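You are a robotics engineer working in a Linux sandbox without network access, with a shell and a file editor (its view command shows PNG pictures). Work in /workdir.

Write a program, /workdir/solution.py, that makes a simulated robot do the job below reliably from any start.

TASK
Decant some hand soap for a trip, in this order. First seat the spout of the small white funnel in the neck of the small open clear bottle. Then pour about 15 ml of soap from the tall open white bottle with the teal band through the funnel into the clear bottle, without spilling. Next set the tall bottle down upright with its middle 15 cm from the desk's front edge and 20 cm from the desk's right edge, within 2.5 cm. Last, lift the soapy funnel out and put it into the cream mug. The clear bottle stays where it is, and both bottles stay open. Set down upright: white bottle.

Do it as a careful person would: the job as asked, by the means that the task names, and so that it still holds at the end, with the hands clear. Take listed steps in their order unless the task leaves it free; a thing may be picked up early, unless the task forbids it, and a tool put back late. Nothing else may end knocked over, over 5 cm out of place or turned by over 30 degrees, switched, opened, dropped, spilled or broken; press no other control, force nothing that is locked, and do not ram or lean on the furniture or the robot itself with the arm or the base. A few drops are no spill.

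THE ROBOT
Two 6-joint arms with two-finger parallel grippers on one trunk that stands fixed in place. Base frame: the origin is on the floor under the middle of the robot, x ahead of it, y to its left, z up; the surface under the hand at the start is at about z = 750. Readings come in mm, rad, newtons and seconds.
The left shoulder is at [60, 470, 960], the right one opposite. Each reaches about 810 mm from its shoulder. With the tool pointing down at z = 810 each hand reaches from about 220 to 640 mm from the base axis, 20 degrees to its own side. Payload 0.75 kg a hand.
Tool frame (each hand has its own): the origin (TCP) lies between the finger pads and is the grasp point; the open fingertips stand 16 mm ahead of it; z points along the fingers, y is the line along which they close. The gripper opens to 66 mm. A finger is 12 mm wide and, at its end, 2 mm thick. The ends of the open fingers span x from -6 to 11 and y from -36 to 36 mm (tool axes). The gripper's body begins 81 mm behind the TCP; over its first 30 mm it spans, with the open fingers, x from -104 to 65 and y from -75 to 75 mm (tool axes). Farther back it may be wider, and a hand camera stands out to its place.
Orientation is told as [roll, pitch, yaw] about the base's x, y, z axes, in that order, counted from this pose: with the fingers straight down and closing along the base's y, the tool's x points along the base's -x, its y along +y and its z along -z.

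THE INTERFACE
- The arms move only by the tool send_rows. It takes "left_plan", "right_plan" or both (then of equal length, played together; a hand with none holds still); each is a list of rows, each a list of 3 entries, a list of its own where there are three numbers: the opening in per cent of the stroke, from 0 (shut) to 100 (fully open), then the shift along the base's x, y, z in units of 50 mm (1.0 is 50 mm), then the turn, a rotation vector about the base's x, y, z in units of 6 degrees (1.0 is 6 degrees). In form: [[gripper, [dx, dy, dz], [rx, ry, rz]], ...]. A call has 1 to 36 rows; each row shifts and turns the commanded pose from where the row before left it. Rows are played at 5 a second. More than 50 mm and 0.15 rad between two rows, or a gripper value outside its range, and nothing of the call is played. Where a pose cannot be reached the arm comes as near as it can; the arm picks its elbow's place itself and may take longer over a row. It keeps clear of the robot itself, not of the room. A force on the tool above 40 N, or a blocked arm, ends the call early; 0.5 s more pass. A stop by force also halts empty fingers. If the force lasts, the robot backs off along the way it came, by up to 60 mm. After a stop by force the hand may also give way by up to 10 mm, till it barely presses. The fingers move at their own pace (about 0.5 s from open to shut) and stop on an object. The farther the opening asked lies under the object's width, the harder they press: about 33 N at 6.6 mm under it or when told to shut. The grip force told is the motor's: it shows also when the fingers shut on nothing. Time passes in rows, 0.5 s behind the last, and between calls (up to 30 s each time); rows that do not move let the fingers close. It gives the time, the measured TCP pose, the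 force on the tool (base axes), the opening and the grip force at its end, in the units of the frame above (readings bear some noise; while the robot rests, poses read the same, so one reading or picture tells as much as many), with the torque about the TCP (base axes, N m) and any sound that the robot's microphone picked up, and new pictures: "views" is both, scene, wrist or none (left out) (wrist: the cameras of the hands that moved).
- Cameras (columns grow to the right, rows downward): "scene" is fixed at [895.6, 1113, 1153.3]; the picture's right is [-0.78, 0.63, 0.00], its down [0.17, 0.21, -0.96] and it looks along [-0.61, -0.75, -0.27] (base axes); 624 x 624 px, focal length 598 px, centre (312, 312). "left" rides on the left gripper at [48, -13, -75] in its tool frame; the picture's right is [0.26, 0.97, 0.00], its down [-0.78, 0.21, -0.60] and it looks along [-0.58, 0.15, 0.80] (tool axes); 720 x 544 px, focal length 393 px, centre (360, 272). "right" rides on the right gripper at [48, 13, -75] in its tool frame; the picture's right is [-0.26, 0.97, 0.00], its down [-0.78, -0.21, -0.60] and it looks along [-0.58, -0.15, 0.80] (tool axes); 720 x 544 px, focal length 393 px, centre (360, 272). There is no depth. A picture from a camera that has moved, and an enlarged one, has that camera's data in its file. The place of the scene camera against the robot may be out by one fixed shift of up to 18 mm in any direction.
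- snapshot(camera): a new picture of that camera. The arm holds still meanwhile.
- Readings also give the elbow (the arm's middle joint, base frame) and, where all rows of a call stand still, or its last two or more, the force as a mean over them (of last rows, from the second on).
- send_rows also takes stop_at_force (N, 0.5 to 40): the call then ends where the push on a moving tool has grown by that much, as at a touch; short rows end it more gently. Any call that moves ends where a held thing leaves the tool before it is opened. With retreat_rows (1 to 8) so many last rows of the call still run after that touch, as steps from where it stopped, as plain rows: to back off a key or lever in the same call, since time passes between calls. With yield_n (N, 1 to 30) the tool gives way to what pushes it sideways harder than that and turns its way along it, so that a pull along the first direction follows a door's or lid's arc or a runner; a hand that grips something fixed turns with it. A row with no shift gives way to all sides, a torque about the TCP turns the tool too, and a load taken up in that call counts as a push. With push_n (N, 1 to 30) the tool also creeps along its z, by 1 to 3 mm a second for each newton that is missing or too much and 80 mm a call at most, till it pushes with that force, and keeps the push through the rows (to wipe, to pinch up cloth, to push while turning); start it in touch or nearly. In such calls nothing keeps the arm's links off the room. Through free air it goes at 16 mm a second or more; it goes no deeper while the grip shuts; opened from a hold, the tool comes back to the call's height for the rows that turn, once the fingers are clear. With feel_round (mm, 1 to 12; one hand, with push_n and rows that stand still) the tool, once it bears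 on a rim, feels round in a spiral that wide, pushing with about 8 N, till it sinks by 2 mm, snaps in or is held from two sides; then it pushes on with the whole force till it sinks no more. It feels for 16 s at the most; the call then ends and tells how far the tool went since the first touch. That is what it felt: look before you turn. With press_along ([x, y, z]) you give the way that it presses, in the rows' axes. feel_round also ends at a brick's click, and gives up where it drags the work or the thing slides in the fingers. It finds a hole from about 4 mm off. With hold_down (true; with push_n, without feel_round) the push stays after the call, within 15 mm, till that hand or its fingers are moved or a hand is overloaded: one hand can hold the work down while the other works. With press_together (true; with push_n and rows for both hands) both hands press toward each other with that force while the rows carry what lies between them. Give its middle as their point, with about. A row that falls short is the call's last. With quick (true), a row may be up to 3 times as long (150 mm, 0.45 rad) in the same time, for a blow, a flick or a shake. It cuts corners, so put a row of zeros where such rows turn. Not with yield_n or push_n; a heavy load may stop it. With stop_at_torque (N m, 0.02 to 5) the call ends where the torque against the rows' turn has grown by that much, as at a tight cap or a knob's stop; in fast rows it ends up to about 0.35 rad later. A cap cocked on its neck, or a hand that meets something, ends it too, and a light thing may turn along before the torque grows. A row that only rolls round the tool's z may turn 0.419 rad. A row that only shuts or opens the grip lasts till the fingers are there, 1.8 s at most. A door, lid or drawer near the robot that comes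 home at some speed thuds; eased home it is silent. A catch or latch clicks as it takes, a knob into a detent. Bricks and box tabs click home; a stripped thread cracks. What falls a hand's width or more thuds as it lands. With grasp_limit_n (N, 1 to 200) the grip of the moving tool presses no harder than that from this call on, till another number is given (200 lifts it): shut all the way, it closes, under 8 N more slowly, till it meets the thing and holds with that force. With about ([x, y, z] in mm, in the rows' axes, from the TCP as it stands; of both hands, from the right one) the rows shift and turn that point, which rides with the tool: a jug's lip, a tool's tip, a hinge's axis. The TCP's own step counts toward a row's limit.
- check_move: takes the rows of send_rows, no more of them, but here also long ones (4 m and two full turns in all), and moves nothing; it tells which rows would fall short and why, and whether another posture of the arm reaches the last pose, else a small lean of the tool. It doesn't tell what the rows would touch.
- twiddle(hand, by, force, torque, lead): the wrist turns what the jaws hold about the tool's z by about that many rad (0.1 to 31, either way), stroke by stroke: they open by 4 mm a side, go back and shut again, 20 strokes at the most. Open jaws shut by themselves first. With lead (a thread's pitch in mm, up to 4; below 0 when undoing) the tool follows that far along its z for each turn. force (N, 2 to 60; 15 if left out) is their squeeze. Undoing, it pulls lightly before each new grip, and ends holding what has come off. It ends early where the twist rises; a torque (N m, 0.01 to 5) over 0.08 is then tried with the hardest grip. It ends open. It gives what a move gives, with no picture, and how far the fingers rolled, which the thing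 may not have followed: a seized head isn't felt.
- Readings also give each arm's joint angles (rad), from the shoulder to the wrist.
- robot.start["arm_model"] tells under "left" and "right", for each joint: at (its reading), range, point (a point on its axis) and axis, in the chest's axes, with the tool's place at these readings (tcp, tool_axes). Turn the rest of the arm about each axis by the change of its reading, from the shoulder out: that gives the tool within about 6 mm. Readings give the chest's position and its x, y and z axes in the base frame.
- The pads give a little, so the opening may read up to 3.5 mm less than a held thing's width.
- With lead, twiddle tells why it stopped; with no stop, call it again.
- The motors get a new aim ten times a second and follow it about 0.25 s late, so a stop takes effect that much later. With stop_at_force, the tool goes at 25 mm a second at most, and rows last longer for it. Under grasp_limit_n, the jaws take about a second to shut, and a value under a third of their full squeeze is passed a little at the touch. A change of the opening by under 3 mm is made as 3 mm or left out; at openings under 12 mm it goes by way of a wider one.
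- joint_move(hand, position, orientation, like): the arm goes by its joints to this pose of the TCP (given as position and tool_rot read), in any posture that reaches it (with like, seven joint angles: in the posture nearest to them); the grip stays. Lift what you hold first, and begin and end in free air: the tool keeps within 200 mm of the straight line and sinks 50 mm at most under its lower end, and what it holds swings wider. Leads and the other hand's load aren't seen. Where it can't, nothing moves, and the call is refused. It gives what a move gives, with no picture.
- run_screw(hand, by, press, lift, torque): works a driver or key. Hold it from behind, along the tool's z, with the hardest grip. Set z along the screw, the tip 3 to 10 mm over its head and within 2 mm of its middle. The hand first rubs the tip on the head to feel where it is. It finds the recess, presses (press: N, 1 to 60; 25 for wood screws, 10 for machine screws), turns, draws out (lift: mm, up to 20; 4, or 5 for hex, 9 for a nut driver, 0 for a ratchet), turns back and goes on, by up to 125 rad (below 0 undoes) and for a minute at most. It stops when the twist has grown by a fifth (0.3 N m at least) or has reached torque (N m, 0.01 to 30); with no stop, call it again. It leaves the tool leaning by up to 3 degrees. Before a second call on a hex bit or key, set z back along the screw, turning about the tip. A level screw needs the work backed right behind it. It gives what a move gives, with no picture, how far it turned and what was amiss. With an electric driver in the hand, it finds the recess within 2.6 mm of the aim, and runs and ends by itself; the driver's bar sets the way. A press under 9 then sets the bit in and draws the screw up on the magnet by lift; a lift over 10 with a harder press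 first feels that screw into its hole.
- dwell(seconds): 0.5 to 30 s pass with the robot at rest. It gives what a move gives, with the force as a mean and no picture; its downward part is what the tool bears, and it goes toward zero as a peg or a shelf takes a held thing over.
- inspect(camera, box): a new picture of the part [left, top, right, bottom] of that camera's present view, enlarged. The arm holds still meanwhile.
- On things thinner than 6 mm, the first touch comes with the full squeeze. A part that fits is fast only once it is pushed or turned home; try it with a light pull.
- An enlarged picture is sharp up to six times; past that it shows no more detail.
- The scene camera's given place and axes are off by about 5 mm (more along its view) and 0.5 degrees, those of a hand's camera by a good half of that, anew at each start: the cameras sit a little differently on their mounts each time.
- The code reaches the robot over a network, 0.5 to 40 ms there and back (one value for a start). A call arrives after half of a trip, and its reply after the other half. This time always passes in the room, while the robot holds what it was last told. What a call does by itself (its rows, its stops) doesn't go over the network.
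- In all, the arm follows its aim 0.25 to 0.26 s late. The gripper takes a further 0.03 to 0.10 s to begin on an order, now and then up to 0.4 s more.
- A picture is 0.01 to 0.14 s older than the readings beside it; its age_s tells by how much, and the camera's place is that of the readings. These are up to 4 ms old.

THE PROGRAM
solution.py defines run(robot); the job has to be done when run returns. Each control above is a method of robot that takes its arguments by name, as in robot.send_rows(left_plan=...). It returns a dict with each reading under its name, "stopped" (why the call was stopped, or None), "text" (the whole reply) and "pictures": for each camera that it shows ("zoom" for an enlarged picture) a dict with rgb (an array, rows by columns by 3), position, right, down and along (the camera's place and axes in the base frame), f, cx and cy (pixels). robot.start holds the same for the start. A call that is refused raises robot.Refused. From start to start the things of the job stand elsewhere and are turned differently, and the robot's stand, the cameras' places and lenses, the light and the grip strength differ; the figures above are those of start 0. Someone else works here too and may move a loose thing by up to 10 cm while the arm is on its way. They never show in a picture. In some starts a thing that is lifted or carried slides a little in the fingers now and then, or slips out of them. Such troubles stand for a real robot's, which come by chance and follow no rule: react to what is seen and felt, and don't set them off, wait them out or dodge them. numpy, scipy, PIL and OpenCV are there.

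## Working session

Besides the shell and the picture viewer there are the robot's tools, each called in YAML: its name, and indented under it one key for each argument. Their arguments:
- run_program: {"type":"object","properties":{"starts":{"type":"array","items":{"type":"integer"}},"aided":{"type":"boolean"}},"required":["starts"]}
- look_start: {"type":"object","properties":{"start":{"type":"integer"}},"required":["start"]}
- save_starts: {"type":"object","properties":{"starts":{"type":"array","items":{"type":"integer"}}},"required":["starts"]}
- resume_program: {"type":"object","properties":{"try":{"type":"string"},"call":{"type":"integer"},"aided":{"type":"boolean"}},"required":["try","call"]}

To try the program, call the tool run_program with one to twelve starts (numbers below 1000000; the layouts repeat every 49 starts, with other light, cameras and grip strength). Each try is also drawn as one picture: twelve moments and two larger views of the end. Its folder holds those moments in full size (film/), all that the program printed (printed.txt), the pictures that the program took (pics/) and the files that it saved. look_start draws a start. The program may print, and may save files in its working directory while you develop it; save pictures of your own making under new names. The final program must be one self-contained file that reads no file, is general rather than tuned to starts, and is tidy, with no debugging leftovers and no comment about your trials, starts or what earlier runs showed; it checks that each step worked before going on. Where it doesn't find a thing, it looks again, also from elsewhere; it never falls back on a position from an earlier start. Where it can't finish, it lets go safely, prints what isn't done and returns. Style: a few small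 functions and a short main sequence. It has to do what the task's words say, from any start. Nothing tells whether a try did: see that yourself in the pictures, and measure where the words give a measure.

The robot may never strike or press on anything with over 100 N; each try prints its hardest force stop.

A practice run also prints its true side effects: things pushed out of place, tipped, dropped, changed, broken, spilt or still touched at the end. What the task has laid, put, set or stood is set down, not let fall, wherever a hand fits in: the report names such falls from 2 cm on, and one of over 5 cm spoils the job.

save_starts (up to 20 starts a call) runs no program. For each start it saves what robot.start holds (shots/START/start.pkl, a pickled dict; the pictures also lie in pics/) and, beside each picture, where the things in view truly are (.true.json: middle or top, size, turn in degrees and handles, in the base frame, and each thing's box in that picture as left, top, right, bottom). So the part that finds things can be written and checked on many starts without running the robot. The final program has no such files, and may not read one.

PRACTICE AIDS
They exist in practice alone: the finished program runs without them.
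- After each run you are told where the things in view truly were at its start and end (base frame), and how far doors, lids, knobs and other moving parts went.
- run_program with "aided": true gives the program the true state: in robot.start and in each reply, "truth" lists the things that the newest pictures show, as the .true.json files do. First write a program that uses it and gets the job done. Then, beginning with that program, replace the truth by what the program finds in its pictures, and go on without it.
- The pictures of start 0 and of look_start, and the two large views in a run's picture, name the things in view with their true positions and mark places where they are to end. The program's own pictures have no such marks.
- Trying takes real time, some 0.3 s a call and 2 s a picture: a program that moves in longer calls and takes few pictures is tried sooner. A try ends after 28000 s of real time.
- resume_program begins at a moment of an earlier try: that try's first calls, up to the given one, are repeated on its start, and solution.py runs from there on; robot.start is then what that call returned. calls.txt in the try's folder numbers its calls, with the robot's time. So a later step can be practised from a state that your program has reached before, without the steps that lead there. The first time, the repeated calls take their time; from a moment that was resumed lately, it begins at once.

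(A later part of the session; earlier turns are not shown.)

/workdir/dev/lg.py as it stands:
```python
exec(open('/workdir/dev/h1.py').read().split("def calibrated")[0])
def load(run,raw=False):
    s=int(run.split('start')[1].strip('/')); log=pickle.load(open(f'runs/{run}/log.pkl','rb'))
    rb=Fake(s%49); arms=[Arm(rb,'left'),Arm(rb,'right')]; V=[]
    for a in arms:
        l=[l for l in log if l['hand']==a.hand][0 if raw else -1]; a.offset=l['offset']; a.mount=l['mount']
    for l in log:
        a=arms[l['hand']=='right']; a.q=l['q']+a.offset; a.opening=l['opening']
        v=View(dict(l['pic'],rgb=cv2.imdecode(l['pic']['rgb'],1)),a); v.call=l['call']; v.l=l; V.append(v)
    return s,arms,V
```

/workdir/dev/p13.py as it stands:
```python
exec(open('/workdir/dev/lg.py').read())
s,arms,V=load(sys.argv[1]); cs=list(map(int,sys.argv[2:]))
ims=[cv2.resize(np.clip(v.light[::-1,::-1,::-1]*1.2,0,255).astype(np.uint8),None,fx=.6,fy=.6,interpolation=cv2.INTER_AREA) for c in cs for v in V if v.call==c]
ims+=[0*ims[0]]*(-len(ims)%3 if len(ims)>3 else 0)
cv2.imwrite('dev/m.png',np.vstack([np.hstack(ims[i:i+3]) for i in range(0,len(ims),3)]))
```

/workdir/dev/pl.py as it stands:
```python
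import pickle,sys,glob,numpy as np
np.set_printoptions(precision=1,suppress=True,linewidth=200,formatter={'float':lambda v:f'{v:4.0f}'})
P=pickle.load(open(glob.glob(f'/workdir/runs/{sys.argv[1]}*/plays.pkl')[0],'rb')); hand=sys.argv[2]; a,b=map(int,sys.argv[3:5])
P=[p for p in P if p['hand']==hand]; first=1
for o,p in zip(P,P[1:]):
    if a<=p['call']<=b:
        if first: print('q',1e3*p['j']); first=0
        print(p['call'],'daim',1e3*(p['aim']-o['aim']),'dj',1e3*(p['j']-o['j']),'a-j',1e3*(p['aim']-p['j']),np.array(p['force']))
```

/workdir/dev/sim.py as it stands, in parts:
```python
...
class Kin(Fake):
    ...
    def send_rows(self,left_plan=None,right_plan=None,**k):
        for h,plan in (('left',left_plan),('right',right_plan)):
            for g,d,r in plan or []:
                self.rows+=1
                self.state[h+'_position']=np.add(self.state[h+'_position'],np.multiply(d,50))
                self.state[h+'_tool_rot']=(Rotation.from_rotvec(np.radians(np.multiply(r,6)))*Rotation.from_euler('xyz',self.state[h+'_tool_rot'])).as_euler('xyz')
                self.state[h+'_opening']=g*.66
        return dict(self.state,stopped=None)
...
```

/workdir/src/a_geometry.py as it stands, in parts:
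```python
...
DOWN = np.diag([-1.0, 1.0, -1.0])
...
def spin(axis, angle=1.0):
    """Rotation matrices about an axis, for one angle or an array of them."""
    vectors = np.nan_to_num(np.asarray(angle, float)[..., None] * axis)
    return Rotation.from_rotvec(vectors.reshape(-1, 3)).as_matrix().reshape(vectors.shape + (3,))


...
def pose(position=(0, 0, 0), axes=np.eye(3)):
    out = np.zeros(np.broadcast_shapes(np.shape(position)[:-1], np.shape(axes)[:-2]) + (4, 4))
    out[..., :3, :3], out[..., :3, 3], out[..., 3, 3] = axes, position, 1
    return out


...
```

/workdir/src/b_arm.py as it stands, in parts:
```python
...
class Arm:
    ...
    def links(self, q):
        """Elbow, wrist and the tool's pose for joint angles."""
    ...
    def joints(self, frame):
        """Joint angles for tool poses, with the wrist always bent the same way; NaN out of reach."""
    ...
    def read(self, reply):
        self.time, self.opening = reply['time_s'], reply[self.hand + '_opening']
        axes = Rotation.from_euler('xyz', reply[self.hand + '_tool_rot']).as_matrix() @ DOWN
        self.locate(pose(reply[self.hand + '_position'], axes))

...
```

resume_program:
  try: "032_start12"
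  call: 110

```text
start 12: the program ran to its end; ended at 254 s after 64 calls; force stops 0; side effects: funnel is still touched; picture: runs/033_start12/film.png
truly, at the start (base frame, mm): small funnel middle [441.0, 48.0, 779.0], turned -56.0 degrees; travel spray bottle middle [522.0, -127.0, 789.0], turned 31.0 degrees; soap refill bottle middle [433.0, -214.0, 840.0], turned -59.0 degrees; desk front top [320.0, 180.0, 750.0], turned -90.0 degrees; mug middle [262.0, 233.0, 797.0], turned -52.0 degrees; refill cap middle [500.0, -330.0, 759.0], turned -90.0 degrees; clear sprayer hood middle [620.0, -99.0, 836.0], turned -90.0 degrees; sprayer button middle [620.0, -99.0, 837.0], slid to -0.0 (shut 0.0, open 4.0); hand soap pump middle [726.0, -286.0, 937.0], slid to -0.0 (shut 0.0, open 13.0); sprayer top middle [620.0, -100.0, 790.0], turned -90.0 degrees
truly, at the end (base frame, mm): small funnel middle [522.0, -127.0, 894.0], turned -89.0 degrees; travel spray bottle middle [522.0, -127.0, 789.0], turned 31.0 degrees; soap refill bottle middle [433.0, -214.0, 840.0], turned -59.0 degrees; desk front top [320.0, 180.0, 750.0], turned -90.0 degrees; mug middle [262.0, 233.0, 797.0], turned -52.0 degrees; clear sprayer hood middle [620.0, -99.0, 836.0], turned -90.0 degrees; sprayer button middle [620.0, -99.0, 837.0], slid to -0.0 (shut 0.0, open 4.0); sprayer top middle [620.0, -100.0, 790.0], turned -90.0 degrees; pointed cap middle [726.0, -165.0, 841.0], turned -90.0 degrees; round cap middle [733.0, -200.0, 829.0], turned -82.0 degrees; saline bottle middle [726.0, -165.0, 787.0], turned -90.0 degrees; refill cap middle [500.0, -330.0, 759.0], turned -90.0 degrees; cooling lotion bottle middle [733.0, -200.0, 788.0], turned -82.0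 degrees; hand soap bottle middle [734.0, -293.0, 828.0], turned -132.0 degrees; leather pouch middle [753.0, -2.0, 789.0]; crumpled tissue middle [622.0, 219.0, 757.0], its own corners [[555.0, 232.0, 760.0], [608.0, 155.0, 758.0], [688.0, 199.0, 756.0], [653.0, 286.0, 755.0]], 74% lying open
truly, parts that move: sprayer button slides from 0 (shut) to 4 (open) mm: -0 at the start, -0 to -0 on the way, -0 at the end; hand soap pump slides from 0 (shut) to 13 (open) mm: -0 at the start, -0 to -0 on the way, -0 at the end
```

```bash
cd /workdir; python3 dev/pl.py 033_start12 left 0 999 | sed 's/  */ /g' | cut -d' ' -f1-26 | sed 's/a-j.*//' | paste - -
```

```text
q [1011 1013 718 -879 496 1032]	112 daim [ 0 21 6 -1 -1 1] dj [ 0 0 -4 0 1 0] 
113 daim [ 0 0 0 0 0 0] dj [ 0 0 -2 0 0 0] 	114 daim [ 0 0 0 0 0 0] dj [ 0 0 0 0 0 0] 
115 daim [ 0 0 0 0 0 0] dj [ 0 0 0 0 0 0] 	116 daim [ 0 0 0 0 0 0] dj [ 0 0 0 0 0 0] 
117 daim [ 0 0 0 0 1 0] dj [ 0 -2 0 0 0 0] 	118 daim [ 0 0 0 0 1 0] dj [ 0 0 0 0 0 0] 
119 daim [ 0 0 0 0 1 0] dj [ 0 0 4 -9 0 7] 	120 daim [ 0 0 0 0 1 0] dj [ 0 0 2 0 0 0] 
121 daim [ 0 0 0 0 1 0] dj [ 0 0 7 -3 -1 4] 	122 daim [ 0 0 0 0 1 0] dj [ 0 0 0 1 -2 0] 
123 daim [ 0 0 0 0 1 0] dj [ 0 0 0 0 0 0] 	124 daim [ 0 0 0 0 1 0] dj [ 0 0 1 0 0 0] 
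125 daim [ 0 0 0 0 1 0] dj [ 0 -1 -3 20 10 -23] 	126 daim [ 0 0 0 0 1 0] dj [ 0 0 -4 0 4 0] 
127 daim [ 0 0 0 0 1 0] dj [ 0 0 -1 0 0 2] 	128 daim [ 0 0 0 0 1 0] dj [ 0 0 0 0 0 0] 
129 daim [ 0 0 0 0 -1 0] dj [ 0 0 0 0 0 0] 	130 daim [ 0 0 0 0 -1 0] dj [ 0 0 0 -4 0 7] 
131 daim [ 0 0 0 0 -1 0] dj [ 0 0 0 0 0 0] 	132 daim [ 0 0 0 0 -1 0] dj [ 0 0 -4 7 0 -6] 
133 daim [ 0 0 0 0 -1 0] dj [ 0 0 -2 0 2 -1] 	134 daim [ 0 0 0 0 -1 0] dj [ 0 0 0 0 0 0] 
135 daim [ 0 0 0 0 -1 0] dj [ 0 0 4 -2 -9 0] 	136 daim [ 0 0 0 0 -1 0] dj [ 0 0 0 0 0 0] 
137 daim [ 0 0 0 0 -1 0] dj [ 0 0 0 0 0 0] 	138 daim [ 0 0 0 0 -1 0] dj [ 0 0 0 0 0 0] 
139 daim [ 0 0 0 0 -1 0] dj [ 0 -2 -7 9 3 -11] 	140 daim [ 0 0 0 0 -1 0] dj [ 0 0 0 -3 -1 7] 
141 daim [ 2 0 0 0 0 0] dj [ 0 0 3 -13 -4 12] 	142 daim [ 2 0 0 0 0 0] dj [ 0 0 7 -8 -7 6] 
143 daim [ 2 0 0 0 0 0] dj [ 2 0 0 0 0 0] 	144 daim [ 2 0 0 0 0 0] dj [ 1 0 0 -2 0 1] 
145 daim [ 2 0 0 0 0 0] dj [ 2 0 0 0 2 2] 	146 daim [ 2 0 0 0 0 0] dj [ 2 0 0 12 0 -16] 
147 daim [ -2 0 0 0 0 0] dj [ 0 0 -1 5 0 -5] 	148 daim [ -2 0 0 0 0 0] dj [ 0 0 0 0 0 0] 
149 daim [ -2 0 0 0 0 0] dj [ -2 0 0 -7 0 11] 	150 daim [ -2 0 0 0 0 0] dj [ 0 0 0 -3 0 0] 
151 daim [ -2 0 0 0 0 0] dj [ -2 0 1 3 -2 -4] 	152 daim [ -2 0 0 0 0 0] dj [ -3 0 -1 2 -2 -2] 
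153 daim [ 0 -2 0 0 0 0] dj [ 0 -2 1 2 0 -1] 	154 daim [ 0 -2 0 0 0 0] dj [ 0 0 0 2 2 5] 
155 daim [ 0 -2 0 0 0 0] dj [ 0 0 -5 8 2 -16] 	156 daim [ 0 -2 0 0 0 0] dj [ 0 0 0 0 0 0] 
157 daim [ 0 -2 0 0 0 0] dj [ 0 0 -2 -1 2 2] 	158 daim [ 0 -2 0 0 0 0] dj [ 0 0 4 -6 -6 10] 
159 daim [ 0 -2 0 0 0 0] dj [ -2 0 0 7 0 -8] 	160 daim [ 0 -2 0 0 0 0] dj [ 0 -2 0 0 0 -2] 
161 daim [ 0 0 3 0 0 0] dj [ 0 0 3 -5 0 5] 	162 daim [ 0 0 3 0 0 0] dj [ 0 0 13 -10 -3 12] 
163 daim [ 0 0 3 0 0 0] dj [ 0 0 0 -4 0 4] 	164 daim [ 0 0 3 0 0 0] dj [ 0 0 0 16 0 -14] 
165 daim [ 0 0 3 0 0 0] dj [ 0 0 0 -11 2 10] 	166 daim [ 0 0 3 0 0 0] dj [ 0 -1 1 -5 0 2] 
167 daim [ 0 0 3 0 0 0] dj [ 0 0 0 -3 0 0] 	168 daim [ 0 0 3 0 0 0] dj [ 0 0 9 3 0 2] 
169 daim [ 0 0 0 0 0 5] dj [ 0 0 0 5 0 -2] 	170 daim [ 0 0 0 0 0 5] dj [ 0 0 0 -15 0 23] 
171 daim [ 0 0 0 0 0 5] dj [ 0 0 0 1 0 0] 	172 daim [ 0 0 0 0 0 5] dj [ 0 -2 2 0 0 0] 
173 daim [ 0 0 0 0 0 5] dj [ 0 0 0 13 0 0] 	174 daim [ 0 0 0 0 0 5] dj [ 0 0 0 -13 1 17] 
```

```bash
cd /workdir; cat > dev/p21.py <<'E'
exec(open('/workdir/dev/lg.py').read())
s,arms,V=load('032_start12'); A=arms[0]
S=[]
for run in ('032_start12','033_start12'):
    P=[p for p in pickle.load(open(f'runs/{run}/plays.pkl','rb')) if p['hand']=='left']
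    S+=[(o,p) for o,p in zip(P,P[1:]) if p['n']==1 and p['call']>60 and 0<abs(p['aim']-o['aim']).max()<.03 and p['j'][2]<.9]
y=np.array([(p['j']-o['j']-p['aim']+o['aim'])[3] for o,p in S])*1e3; print(len(S),y.std())
Q=np.array([[o['aim'],p['aim']] for o,p in S]).reshape(-1,6)-A.offset; F=A.links(Q)[2]
def pred(qs,qt,kind,dp=0,dr=np.zeros(3)):
    p=F[:,:3,3]+dp; R=spin(dr)@F[:,:3,:3]; G0=pose(p,R)
    if qs: p=np.round(p/qs)*qs
    rd=lambda v:np.round(v/qt)*qt
    if qt:
        r=Rotation.from_matrix(R@DOWN if kind[0]=='d' else R)
        k=kind[1:]
        r=Rotation.from_euler(k,rd(r.as_euler(k))) if k in('xyz','XYZ','zyx') else Rotation.from_rotvec(rd(r.as_rotvec())) if k=='v' else Rotation.from_quat(rd(r.as_quat()))
        R=r.as_matrix()@DOWN if kind[0]=='d' else r.as_matrix()
    e=(A.joints(pose(p,R))-A.joints(G0))[:,3]*1e3
    return e[1::2]-e[::2]
if __name__=='__main__':
  for kind in('dxyz','dXYZ','dv','dq','rxyz','rv','rq'):
    print(kind,[[round(float(np.corrcoef(pred(qs,qt,kind)+1e-9*np.random.randn(len(S)),y)[0,1]),2) for qt in (0,.001,.005,.01,np.radians(.5),np.radians(1))] for qs in(0,1)])
E
python3 dev/p21.py
```

```text
176 10.37868220003757
dxyz [[-0.14, 0.16, 0.01, -0.11, 0.1, -0.15], [0.01, 0.07, 0.01, -0.11, 0.1, -0.15]]
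dXYZ [[0.05, -0.06, -0.14, 0.15, -0.17, 0.1], [0.01, -0.01, -0.12, 0.14, -0.15, 0.1]]
dv [[-0.03, -0.06, -0.04, 0.16, -0.01, -0.01], [0.01, -0.01, -0.03, 0.15, -0.01, -0.0]]
dq [[-0.1, -0.05, -0.14, 0.14, 0.15, 0.04], [0.01, -0.02, -0.13, 0.15, 0.14, 0.04]]
rxyz [[-0.07, 0.05, 0.05, -0.05, 0.1, -0.15], [0.01, 0.03, 0.05, -0.04, 0.1, -0.15]]
rv [[0.03, -0.02, 0.13, 0.01, -0.06, 0.03], [0.01, 0.0, 0.12, 0.02, -0.06, 0.03]]
rq [[0.15, -0.05, -0.14, 0.14, 0.15, 0.04], [0.01, -0.02, -0.13, 0.15, 0.14, 0.04]]
```

```bash
cd /workdir; cat > dev/p22.py <<'E'
__name__='x'
exec(open('/workdir/dev/p21.py').read())
rng=np.random.default_rng(0)
for kind,qt in(('dxyz',.01),('dxyz',np.radians(.5)),('dxyz',np.radians(1)),('dv',.01),('rv',.01),('rxyz',.01),('dq',.005),('dq',.01),('dxyz',.005)):
    res=[]
    for i in range(500):
        dr=rng.uniform(-1,1,3)*qt*(1.2 if kind!='dq' else 2.4)
        res.append((np.corrcoef(pred(0,qt,kind,0,dr),y)[0,1],dr))
    c,dr=max(res,key=lambda r:r[0]); print(kind,round(qt,4),round(c,2),(dr*1e3).round(1))
E
python3 dev/p22.py
```

```text
176 10.37868220003757
dxyz 0.01 0.36 [ 2.3 -9.5  2.2]
dxyz 0.0087 0.33 [ -3.4 -10.    0. ]
dxyz 0.0175 0.41 [-12.4 -19.5   5.4]
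dv 0.01 0.23 [  1.5  -4.  -10.1]
rv 0.01 0.32 [1.8 0.7 0.9]
rxyz 0.01 0.38 [10.   9.1 -2.2]
dq 0.005 0.26 [10.2 -0.6 -3.5]
dq 0.01 0.2 [  4.4 -18.8  -5.2]
dxyz 0.005 0.36 [-1.4 -4.7  4.5]
```

```bash
cd /workdir; cat > solution.py <<'E'
import numpy as np
def run(robot):
    print(robot.start['left_position'],robot.start['left_tool_rot'],robot.start['left_joint angles'])
    for k,d,n in ((5,2,30),(3,2,24),(4,2,24),(0,.25,20),(1,.25,16)):
        v=np.zeros(6); v[k]=d/50 if k<3 else np.degrees(d/1000)/6
        out=[]
        for i in range(n):
            r=robot.send_rows(left_plan=[[100,v[:3].tolist(),v[3:].tolist()]])
            out.append(np.r_[np.array(r['left_joint angles'])[[0,1,3,4,5,6]]*1000,r['left_position']])
        print('axis',k); np.set_printoptions(linewidth=250,suppress=True,precision=1)
        out=np.array(out); print(np.rint(out[:,:6]-out[0,:6]).T.astype(int)); print(r['text'][:300] if k==5 else '')
E
```

```text
(no output)
```

run_program:
  starts: [1]
  aided: true

```text
start 1: the program ran to its end; ended at 83 s after 114 calls; force stops 0; side effects: none; picture: runs/034_start1/film.png
truly, at the start (base frame, mm): small funnel middle [372.0, 129.0, 779.0], turned 49.0 degrees; travel spray bottle middle [437.0, -39.0, 789.0], turned -177.0 degrees; soap refill bottle middle [356.0, -108.0, 840.0], turned 47.0 degrees; desk front top [270.0, 280.0, 750.0], turned -90.0 degrees; mug middle [369.0, 252.0, 797.0], turned -177.0 degrees; refill cap middle [450.0, -230.0, 759.0], turned -90.0 degrees; clear sprayer hood middle [570.0, 1.0, 836.0], turned -90.0 degrees; sprayer button middle [570.0, 1.0, 837.0], slid to -0.0 (shut 0.0, open 4.0); sprayer top middle [570.0, 1.0, 790.0], turned -90.0 degrees; hand soap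 pump middle [676.0, -186.0, 937.0], slid to -0.0 (shut 0.0, open 13.0); hand soap bottle collar middle [684.0, -193.0, 836.0], turned -132.0 degrees; pointed cap middle [677.0, -65.0, 841.0], turned -90.0 degrees; right desk drawer middle [340.0, -3.0, 649.0], slid to 0.0 (shut 0.0, open 350.0); round cap middle [683.0, -99.0, 829.0], turned -82.0 degrees; crumpled tissue middle [572.0, 319.0, 757.0], its own corners [[505.0, 332.0, 760.0], [558.0, 255.0, 758.0], [638.0, 299.0, 756.0], [603.0, 386.0, 755.0]], 74% lying open; hand soap bottle middle [684.0, -193.0, 828.0], turned -132.0 degrees
truly, at the end (base frame, mm): small funnel middle [372.0, 129.0, 779.0], turned 49.0 degrees; travel spray bottle middle [437.0, -39.0, 789.0], turned -177.0 degrees; soap refill bottle middle [356.0, -108.0, 840.0], turned 47.0 degrees; desk front top [270.0, 280.0, 750.0], turned -90.0 degrees; mug middle [369.0, 252.0, 797.0], turned -177.0 degrees; refill cap middle [450.0, -230.0, 759.0], turned -90.0 degrees; clear sprayer hood middle [570.0, 1.0, 836.0], turned -90.0 degrees; sprayer button middle [570.0, 1.0, 837.0], slid to -0.0 (shut 0.0, open 4.0); sprayer top middle [570.0, 1.0, 790.0], turned -90.0 degrees; hand soap pump middle [676.0, -186.0, 937.0], slid to -0.0 (shut 0.0, open 13.0); hand soap bottle collar middle [684.0, -193.0, 836.0], turned -132.0 degrees; pointed cap middle [677.0, -65.0, 841.0], turned -90.0 degrees; right desk drawer middle [340.0, -3.0, 649.0], slid to 0.0 (shut 0.0, open 350.0); round cap middle [683.0, -99.0, 829.0], turned -82.0 degrees; crumpled tissue middle [572.0, 319.0, 757.0], its own corners [[505.0, 332.0, 760.0], [558.0, 255.0, 758.0], [638.0, 299.0, 756.0], [603.0, 386.0, 755.0]], 74% lying open; hand soap bottle middle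 [684.0, -193.0, 828.0], turned -132.0 degrees
truly, parts that move: sprayer button slides from 0 (shut) to 4 (open) mm: -0 at the start, -0 to -0 on the way, -0 at the end; hand soap pump slides from 0 (shut) to 13 (open) mm: -0 at the start, -0 to -0 on the way, -0 at the end; right desk drawer slides from 0 (shut) to 350 (open) mm: 0 at the start, 0 to 0 on the way, 0 at the end
  2  2  2  2  2  2  2  2  2  2  2  0  0  0  0  0  0  0  0  4  4  4  4 -1 -1]
 [ 0  0  4  4  4  4  4 12 12 16 16 18 18 18 26 28 32 33 33 33 33 40 40 40 47 47 47 47 56 56]]
time_s: 21.9
left_position: [323.8, 144.1, 1033.4]
left_tool_rot: [0.011, 0.005, 0.054]
left_ft_force: [5.5, -7.1, 5.5]
left_ft_torque: [0.27, 0.3, -0.04]
left_opening: 66.0
left_finger_force: 0.1
left_joint angles: [0.892, 0.215, 0.0, 1.381, -0.002, 1.559, 0.946]
left_elbow: [136.9, 375.1, 1240.1]

axis 3
[[  0   0   0   0   0   0   0   0   2   2   3   3   3   5   7   7   7   9   9   9   9  12  12  12]
 [  0   0   0   0   0   0   0   0   0   0   1   1   3   3   3   3   3   5   5   5   5  12  12  12]
 [  0   0   0   0   0   0  -2  -2  -4  -4 -14 -16 -16 -16 -16 -16 -18 -18 -21 -21 -21 -25 -27 -27]
 [  0  -1  -1  -1  -1  -7  -7  -7  -7  -7 -10 -10 -10 -10 -15 -15 -15 -19 -21 -21 -21 -28 -28 -28]
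 [  0   0   0   0   1  10  10  10  12  12  24  24  24  24  24  24  28  29  31  31  31  41  41  41]
 [  0   0   0   0   0   0   0   0   2   2   3   3   3   5   7   7   7   9   9   9   9   9   9   9]]

axis 4
[[  0   0   0   0  -2  -2  -2  -2  -2  -2  -5  -7  -7  -7  -7  -7 -10 -12 -12 -12 -12 -12 -14 -14]
 [  0   3   3   5   7   7   9   9  10  10  12  12  14  14  16  16  17  19  19  19  19  19  21  21]
 [  0  -3  -3  -5  -5  -8 -10 -10 -14 -14 -15 -15 -19 -19 -21 -21 -26 -28 -28 -28 -28 -28 -29 -29]
 [  0   0   0   0   9   9   9  11  11  11  16  20  20  20  20  20  27  28  28  28  28  28  35  35]
 [  0   6   6   6  11  13  14  14  16  16  20  21  23  23  23  25  34  34  34  34  34  34  41  41]
 [  0   5   5   5   3   3   3   3   3   3   0  -2  -2  -2  -2  -2  -6  -6  -6  -7  -7  -7  -9  -9]]

axis 0
[[  0   0   0   0   0   0   0   0  -2  -2  -2  -2  -2  -2  -2  -2  -4  -4  -6  -6]
 [  0   1   1   1   1   1   3   3   5   5   5   7   7   7   7   7   8   8   8  10]
 [  0  -2  -2  -4  -5  -5  -7  -7  -7  -9  -9  -9 -11 -11 -11 -12 -12 -14 -14 -14]
 [  0   0   0   0   0   0   0   2   2   2   2   2   2   2   2   2   2   2   2   2]
 [  0   0   1   1   1   1   3   3   3   3   3   3   3   3   3   3   3   3   5   5]
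 [  0   0   0   0   0   0   0   0  -2  -2  -2  -2  -2  -2  -2  -2  -5  -5  -5  -5]]

axis 1
[[ 0  0  0  0  0  0  0  0  0  0 -1 -1 -1 -1 -1 -3]
 [ 0  0  0  0  0  0  0  0  0  0  0  0  0  0  0  0]
 [ 0 -2 -2 -2 -2 -2 -2 -2 -2 -2 -2 -2 -2  0  0  0]
 [ 0  0  0  0  0  0  0  0  0  0  0  0  0  0  0  0]
 [ 0  0  0  0  0  0  0  0  0  0  0  0  0  0  0  0]
 [ 0  0  0  0  0 -2 -2 -2 -2 -2 -2 -4 -4 -4 -4 -5]]
```

```bash
cd /workdir; cat > solution.py <<'E'
import numpy as np
def run(robot):
    np.set_printoptions(linewidth=250,suppress=True,precision=1)
    print(robot.start['left_position'],robot.start['left_tool_rot'],robot.start['left_joint angles'])
    for k,d,big,n in ((5,1,60,36),(3,1,60,36),(0,.2,15,24)):
        def row(a):
            v=np.zeros(6); v[k]=a/50 if k<3 else np.degrees(a/1000)/6
            return [100,v[:3].tolist(),v[3:].tolist()]
        out=[]
        for i in range(n):
            r=robot.send_rows(left_plan=[row(-big),row(0),row(0),row(big/2),row(big/2+d),row(0)])
            out.append(np.r_[np.array(r['left_tool_rot'])*1000,np.array(r['left_position'])*10,np.array(r['left_joint angles'])[[4,5,6]]*1000])
        out=np.array(out); print('axis',k); print(np.rint(out[0,:3])); 
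        for l in np.rint(out-out[0]).T.astype(int)[{5:[2,8],3:[0,6,7],0:[3,7]}[k]]: print(*l)
E
```

```text
(no output)
```

run_program:
  starts: [1]
  aided: true

```text
start 1: the program ran to its end; ended at 166 s after 96 calls; force stops 0; side effects: none; picture: runs/035_start1/film.png
truly, at the start (base frame, mm): small funnel middle [372.0, 129.0, 779.0], turned 49.0 degrees; travel spray bottle middle [437.0, -39.0, 789.0], turned -177.0 degrees; soap refill bottle middle [356.0, -108.0, 840.0], turned 47.0 degrees; desk front top [270.0, 280.0, 750.0], turned -90.0 degrees; mug middle [369.0, 252.0, 797.0], turned -177.0 degrees; refill cap middle [450.0, -230.0, 759.0], turned -90.0 degrees; clear sprayer hood middle [570.0, 1.0, 836.0], turned -90.0 degrees; sprayer button middle [570.0, 1.0, 837.0], slid to -0.0 (shut 0.0, open 4.0); sprayer top middle [570.0, 1.0, 790.0], turned -90.0 degrees; hand soap pump middle [676.0, -186.0, 937.0], slid to -0.0 (shut 0.0, open 13.0); hand soap bottle collar middle [684.0, -193.0, 836.0], turned -132.0 degrees; pointed cap middle [677.0, -65.0, 841.0], turned -90.0 degrees; right desk drawer middle [340.0, -3.0, 649.0], slid to 0.0 (shut 0.0, open 350.0); round cap middle [683.0, -99.0, 829.0], turned -82.0 degrees; crumpled tissue middle [572.0, 319.0, 757.0], its own corners [[505.0, 332.0, 760.0], [558.0, 255.0, 758.0], [638.0, 299.0, 756.0], [603.0, 386.0, 755.0]], 74% lying open; hand soap bottle middle [684.0, -193.0, 828.0], turned -132.0 degrees
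truly, at the end (base frame, mm): small funnel middle [372.0, 129.0, 779.0], turned 49.0 degrees; travel spray bottle middle [437.0, -39.0, 789.0], turned -177.0 degrees; soap refill bottle middle [356.0, -108.0, 840.0], turned 47.0 degrees; desk front top [270.0, 280.0, 750.0], turned -90.0 degrees; mug middle [369.0, 252.0, 797.0], turned -177.0 degrees; refill cap middle [450.0, -230.0, 759.0], turned -90.0 degrees; clear sprayer hood middle [570.0, 1.0, 836.0], turned -90.0 degrees; sprayer button middle [570.0, 1.0, 837.0], slid to -0.0 (shut 0.0, open 4.0); sprayer top middle [570.0, 1.0, 790.0], turned -90.0 degrees; hand soap pump middle [676.0, -186.0, 937.0], slid to -0.0 (shut 0.0, open 13.0); hand soap bottle collar middle [684.0, -193.0, 836.0], turned -132.0 degrees; pointed cap middle [677.0, -65.0, 841.0], turned -90.0 degrees; right desk drawer middle [340.0, -3.0, 649.0], slid to 0.0 (shut 0.0, open 350.0); round cap middle [683.0, -99.0, 829.0], turned -82.0 degrees; crumpled tissue middle [572.0, 319.0, 757.0], its own corners [[505.0, 332.0, 760.0], [558.0, 255.0, 758.0], [638.0, 299.0, 756.0], [603.0, 386.0, 755.0]], 74% lying open; hand soap bottle middle [684.0, -193.0, 828.0], turned -132.0 degrees
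truly, parts that move: sprayer button slides from 0 (shut) to 4 (open) mm: -0 at the start, -0 to -0 on the way, -0 at the end; hand soap pump slides from 0 (shut) to 13 (open) mm: -0 at the start, -0 to -0 on the way, -0 at the end; right desk drawer slides from 0 (shut) to 350 (open) mm: 0 at the start, 0 to 0 on the way, 0 at the end
[323.9, 144.1, 1033.9] [0.01, 0.007, 0.0] [0.89, 0.215, 0.0, 1.379, 0.0, 1.56, 0.89]
axis 5
[12.  7. -2.]
0 0 2 5 2 9 6 6 12 11 4 12 7 16 13 11 14 18 18 20 19 19 23 25 25 32 25 28 28 33 33 32 39 35 34 35
0 1 1 7 3 10 7 7 12 12 5 14 8 15 12 12 15 17 17 19 21 21 24 26 26 31 24 28 29 33 35 31 38 35 35 38
axis 3
[ 4.  4. 40.]
0 1 6 5 6 6 5 10 12 10 15 15 12 15 17 15 20 17 20 20 20 24 26 29 24 24 29 31 31 29 31 33 33 33 36 38
0 0 -4 0 -4 -5 -4 -7 -5 -4 -9 -9 -7 -11 -9 -9 -12 -11 -11 -11 -12 -14 -12 -18 -12 -16 -19 -21 -18 -18 -19 -19 -23 -19 -25 -23
0 4 7 4 7 7 7 11 16 12 18 16 14 14 21 19 23 19 23 21 19 25 23 25 23 26 33 32 25 30 33 35 35 35 37 35
axis 0
[42.  4. 40.]
0 -2 4 9 20 16 18 19 24 22 20 21 23 28 39 46 36 43 37 41 44 42 55 46
0 0 0 5 5 3 3 5 7 5 3 7 9 9 5 9 7 5 5 5 9 12 10 9
```

```bash
cd /workdir; python3 dev/p13.py 032_start12 105 106 69 109 110 120
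```

```text
(no output)
```

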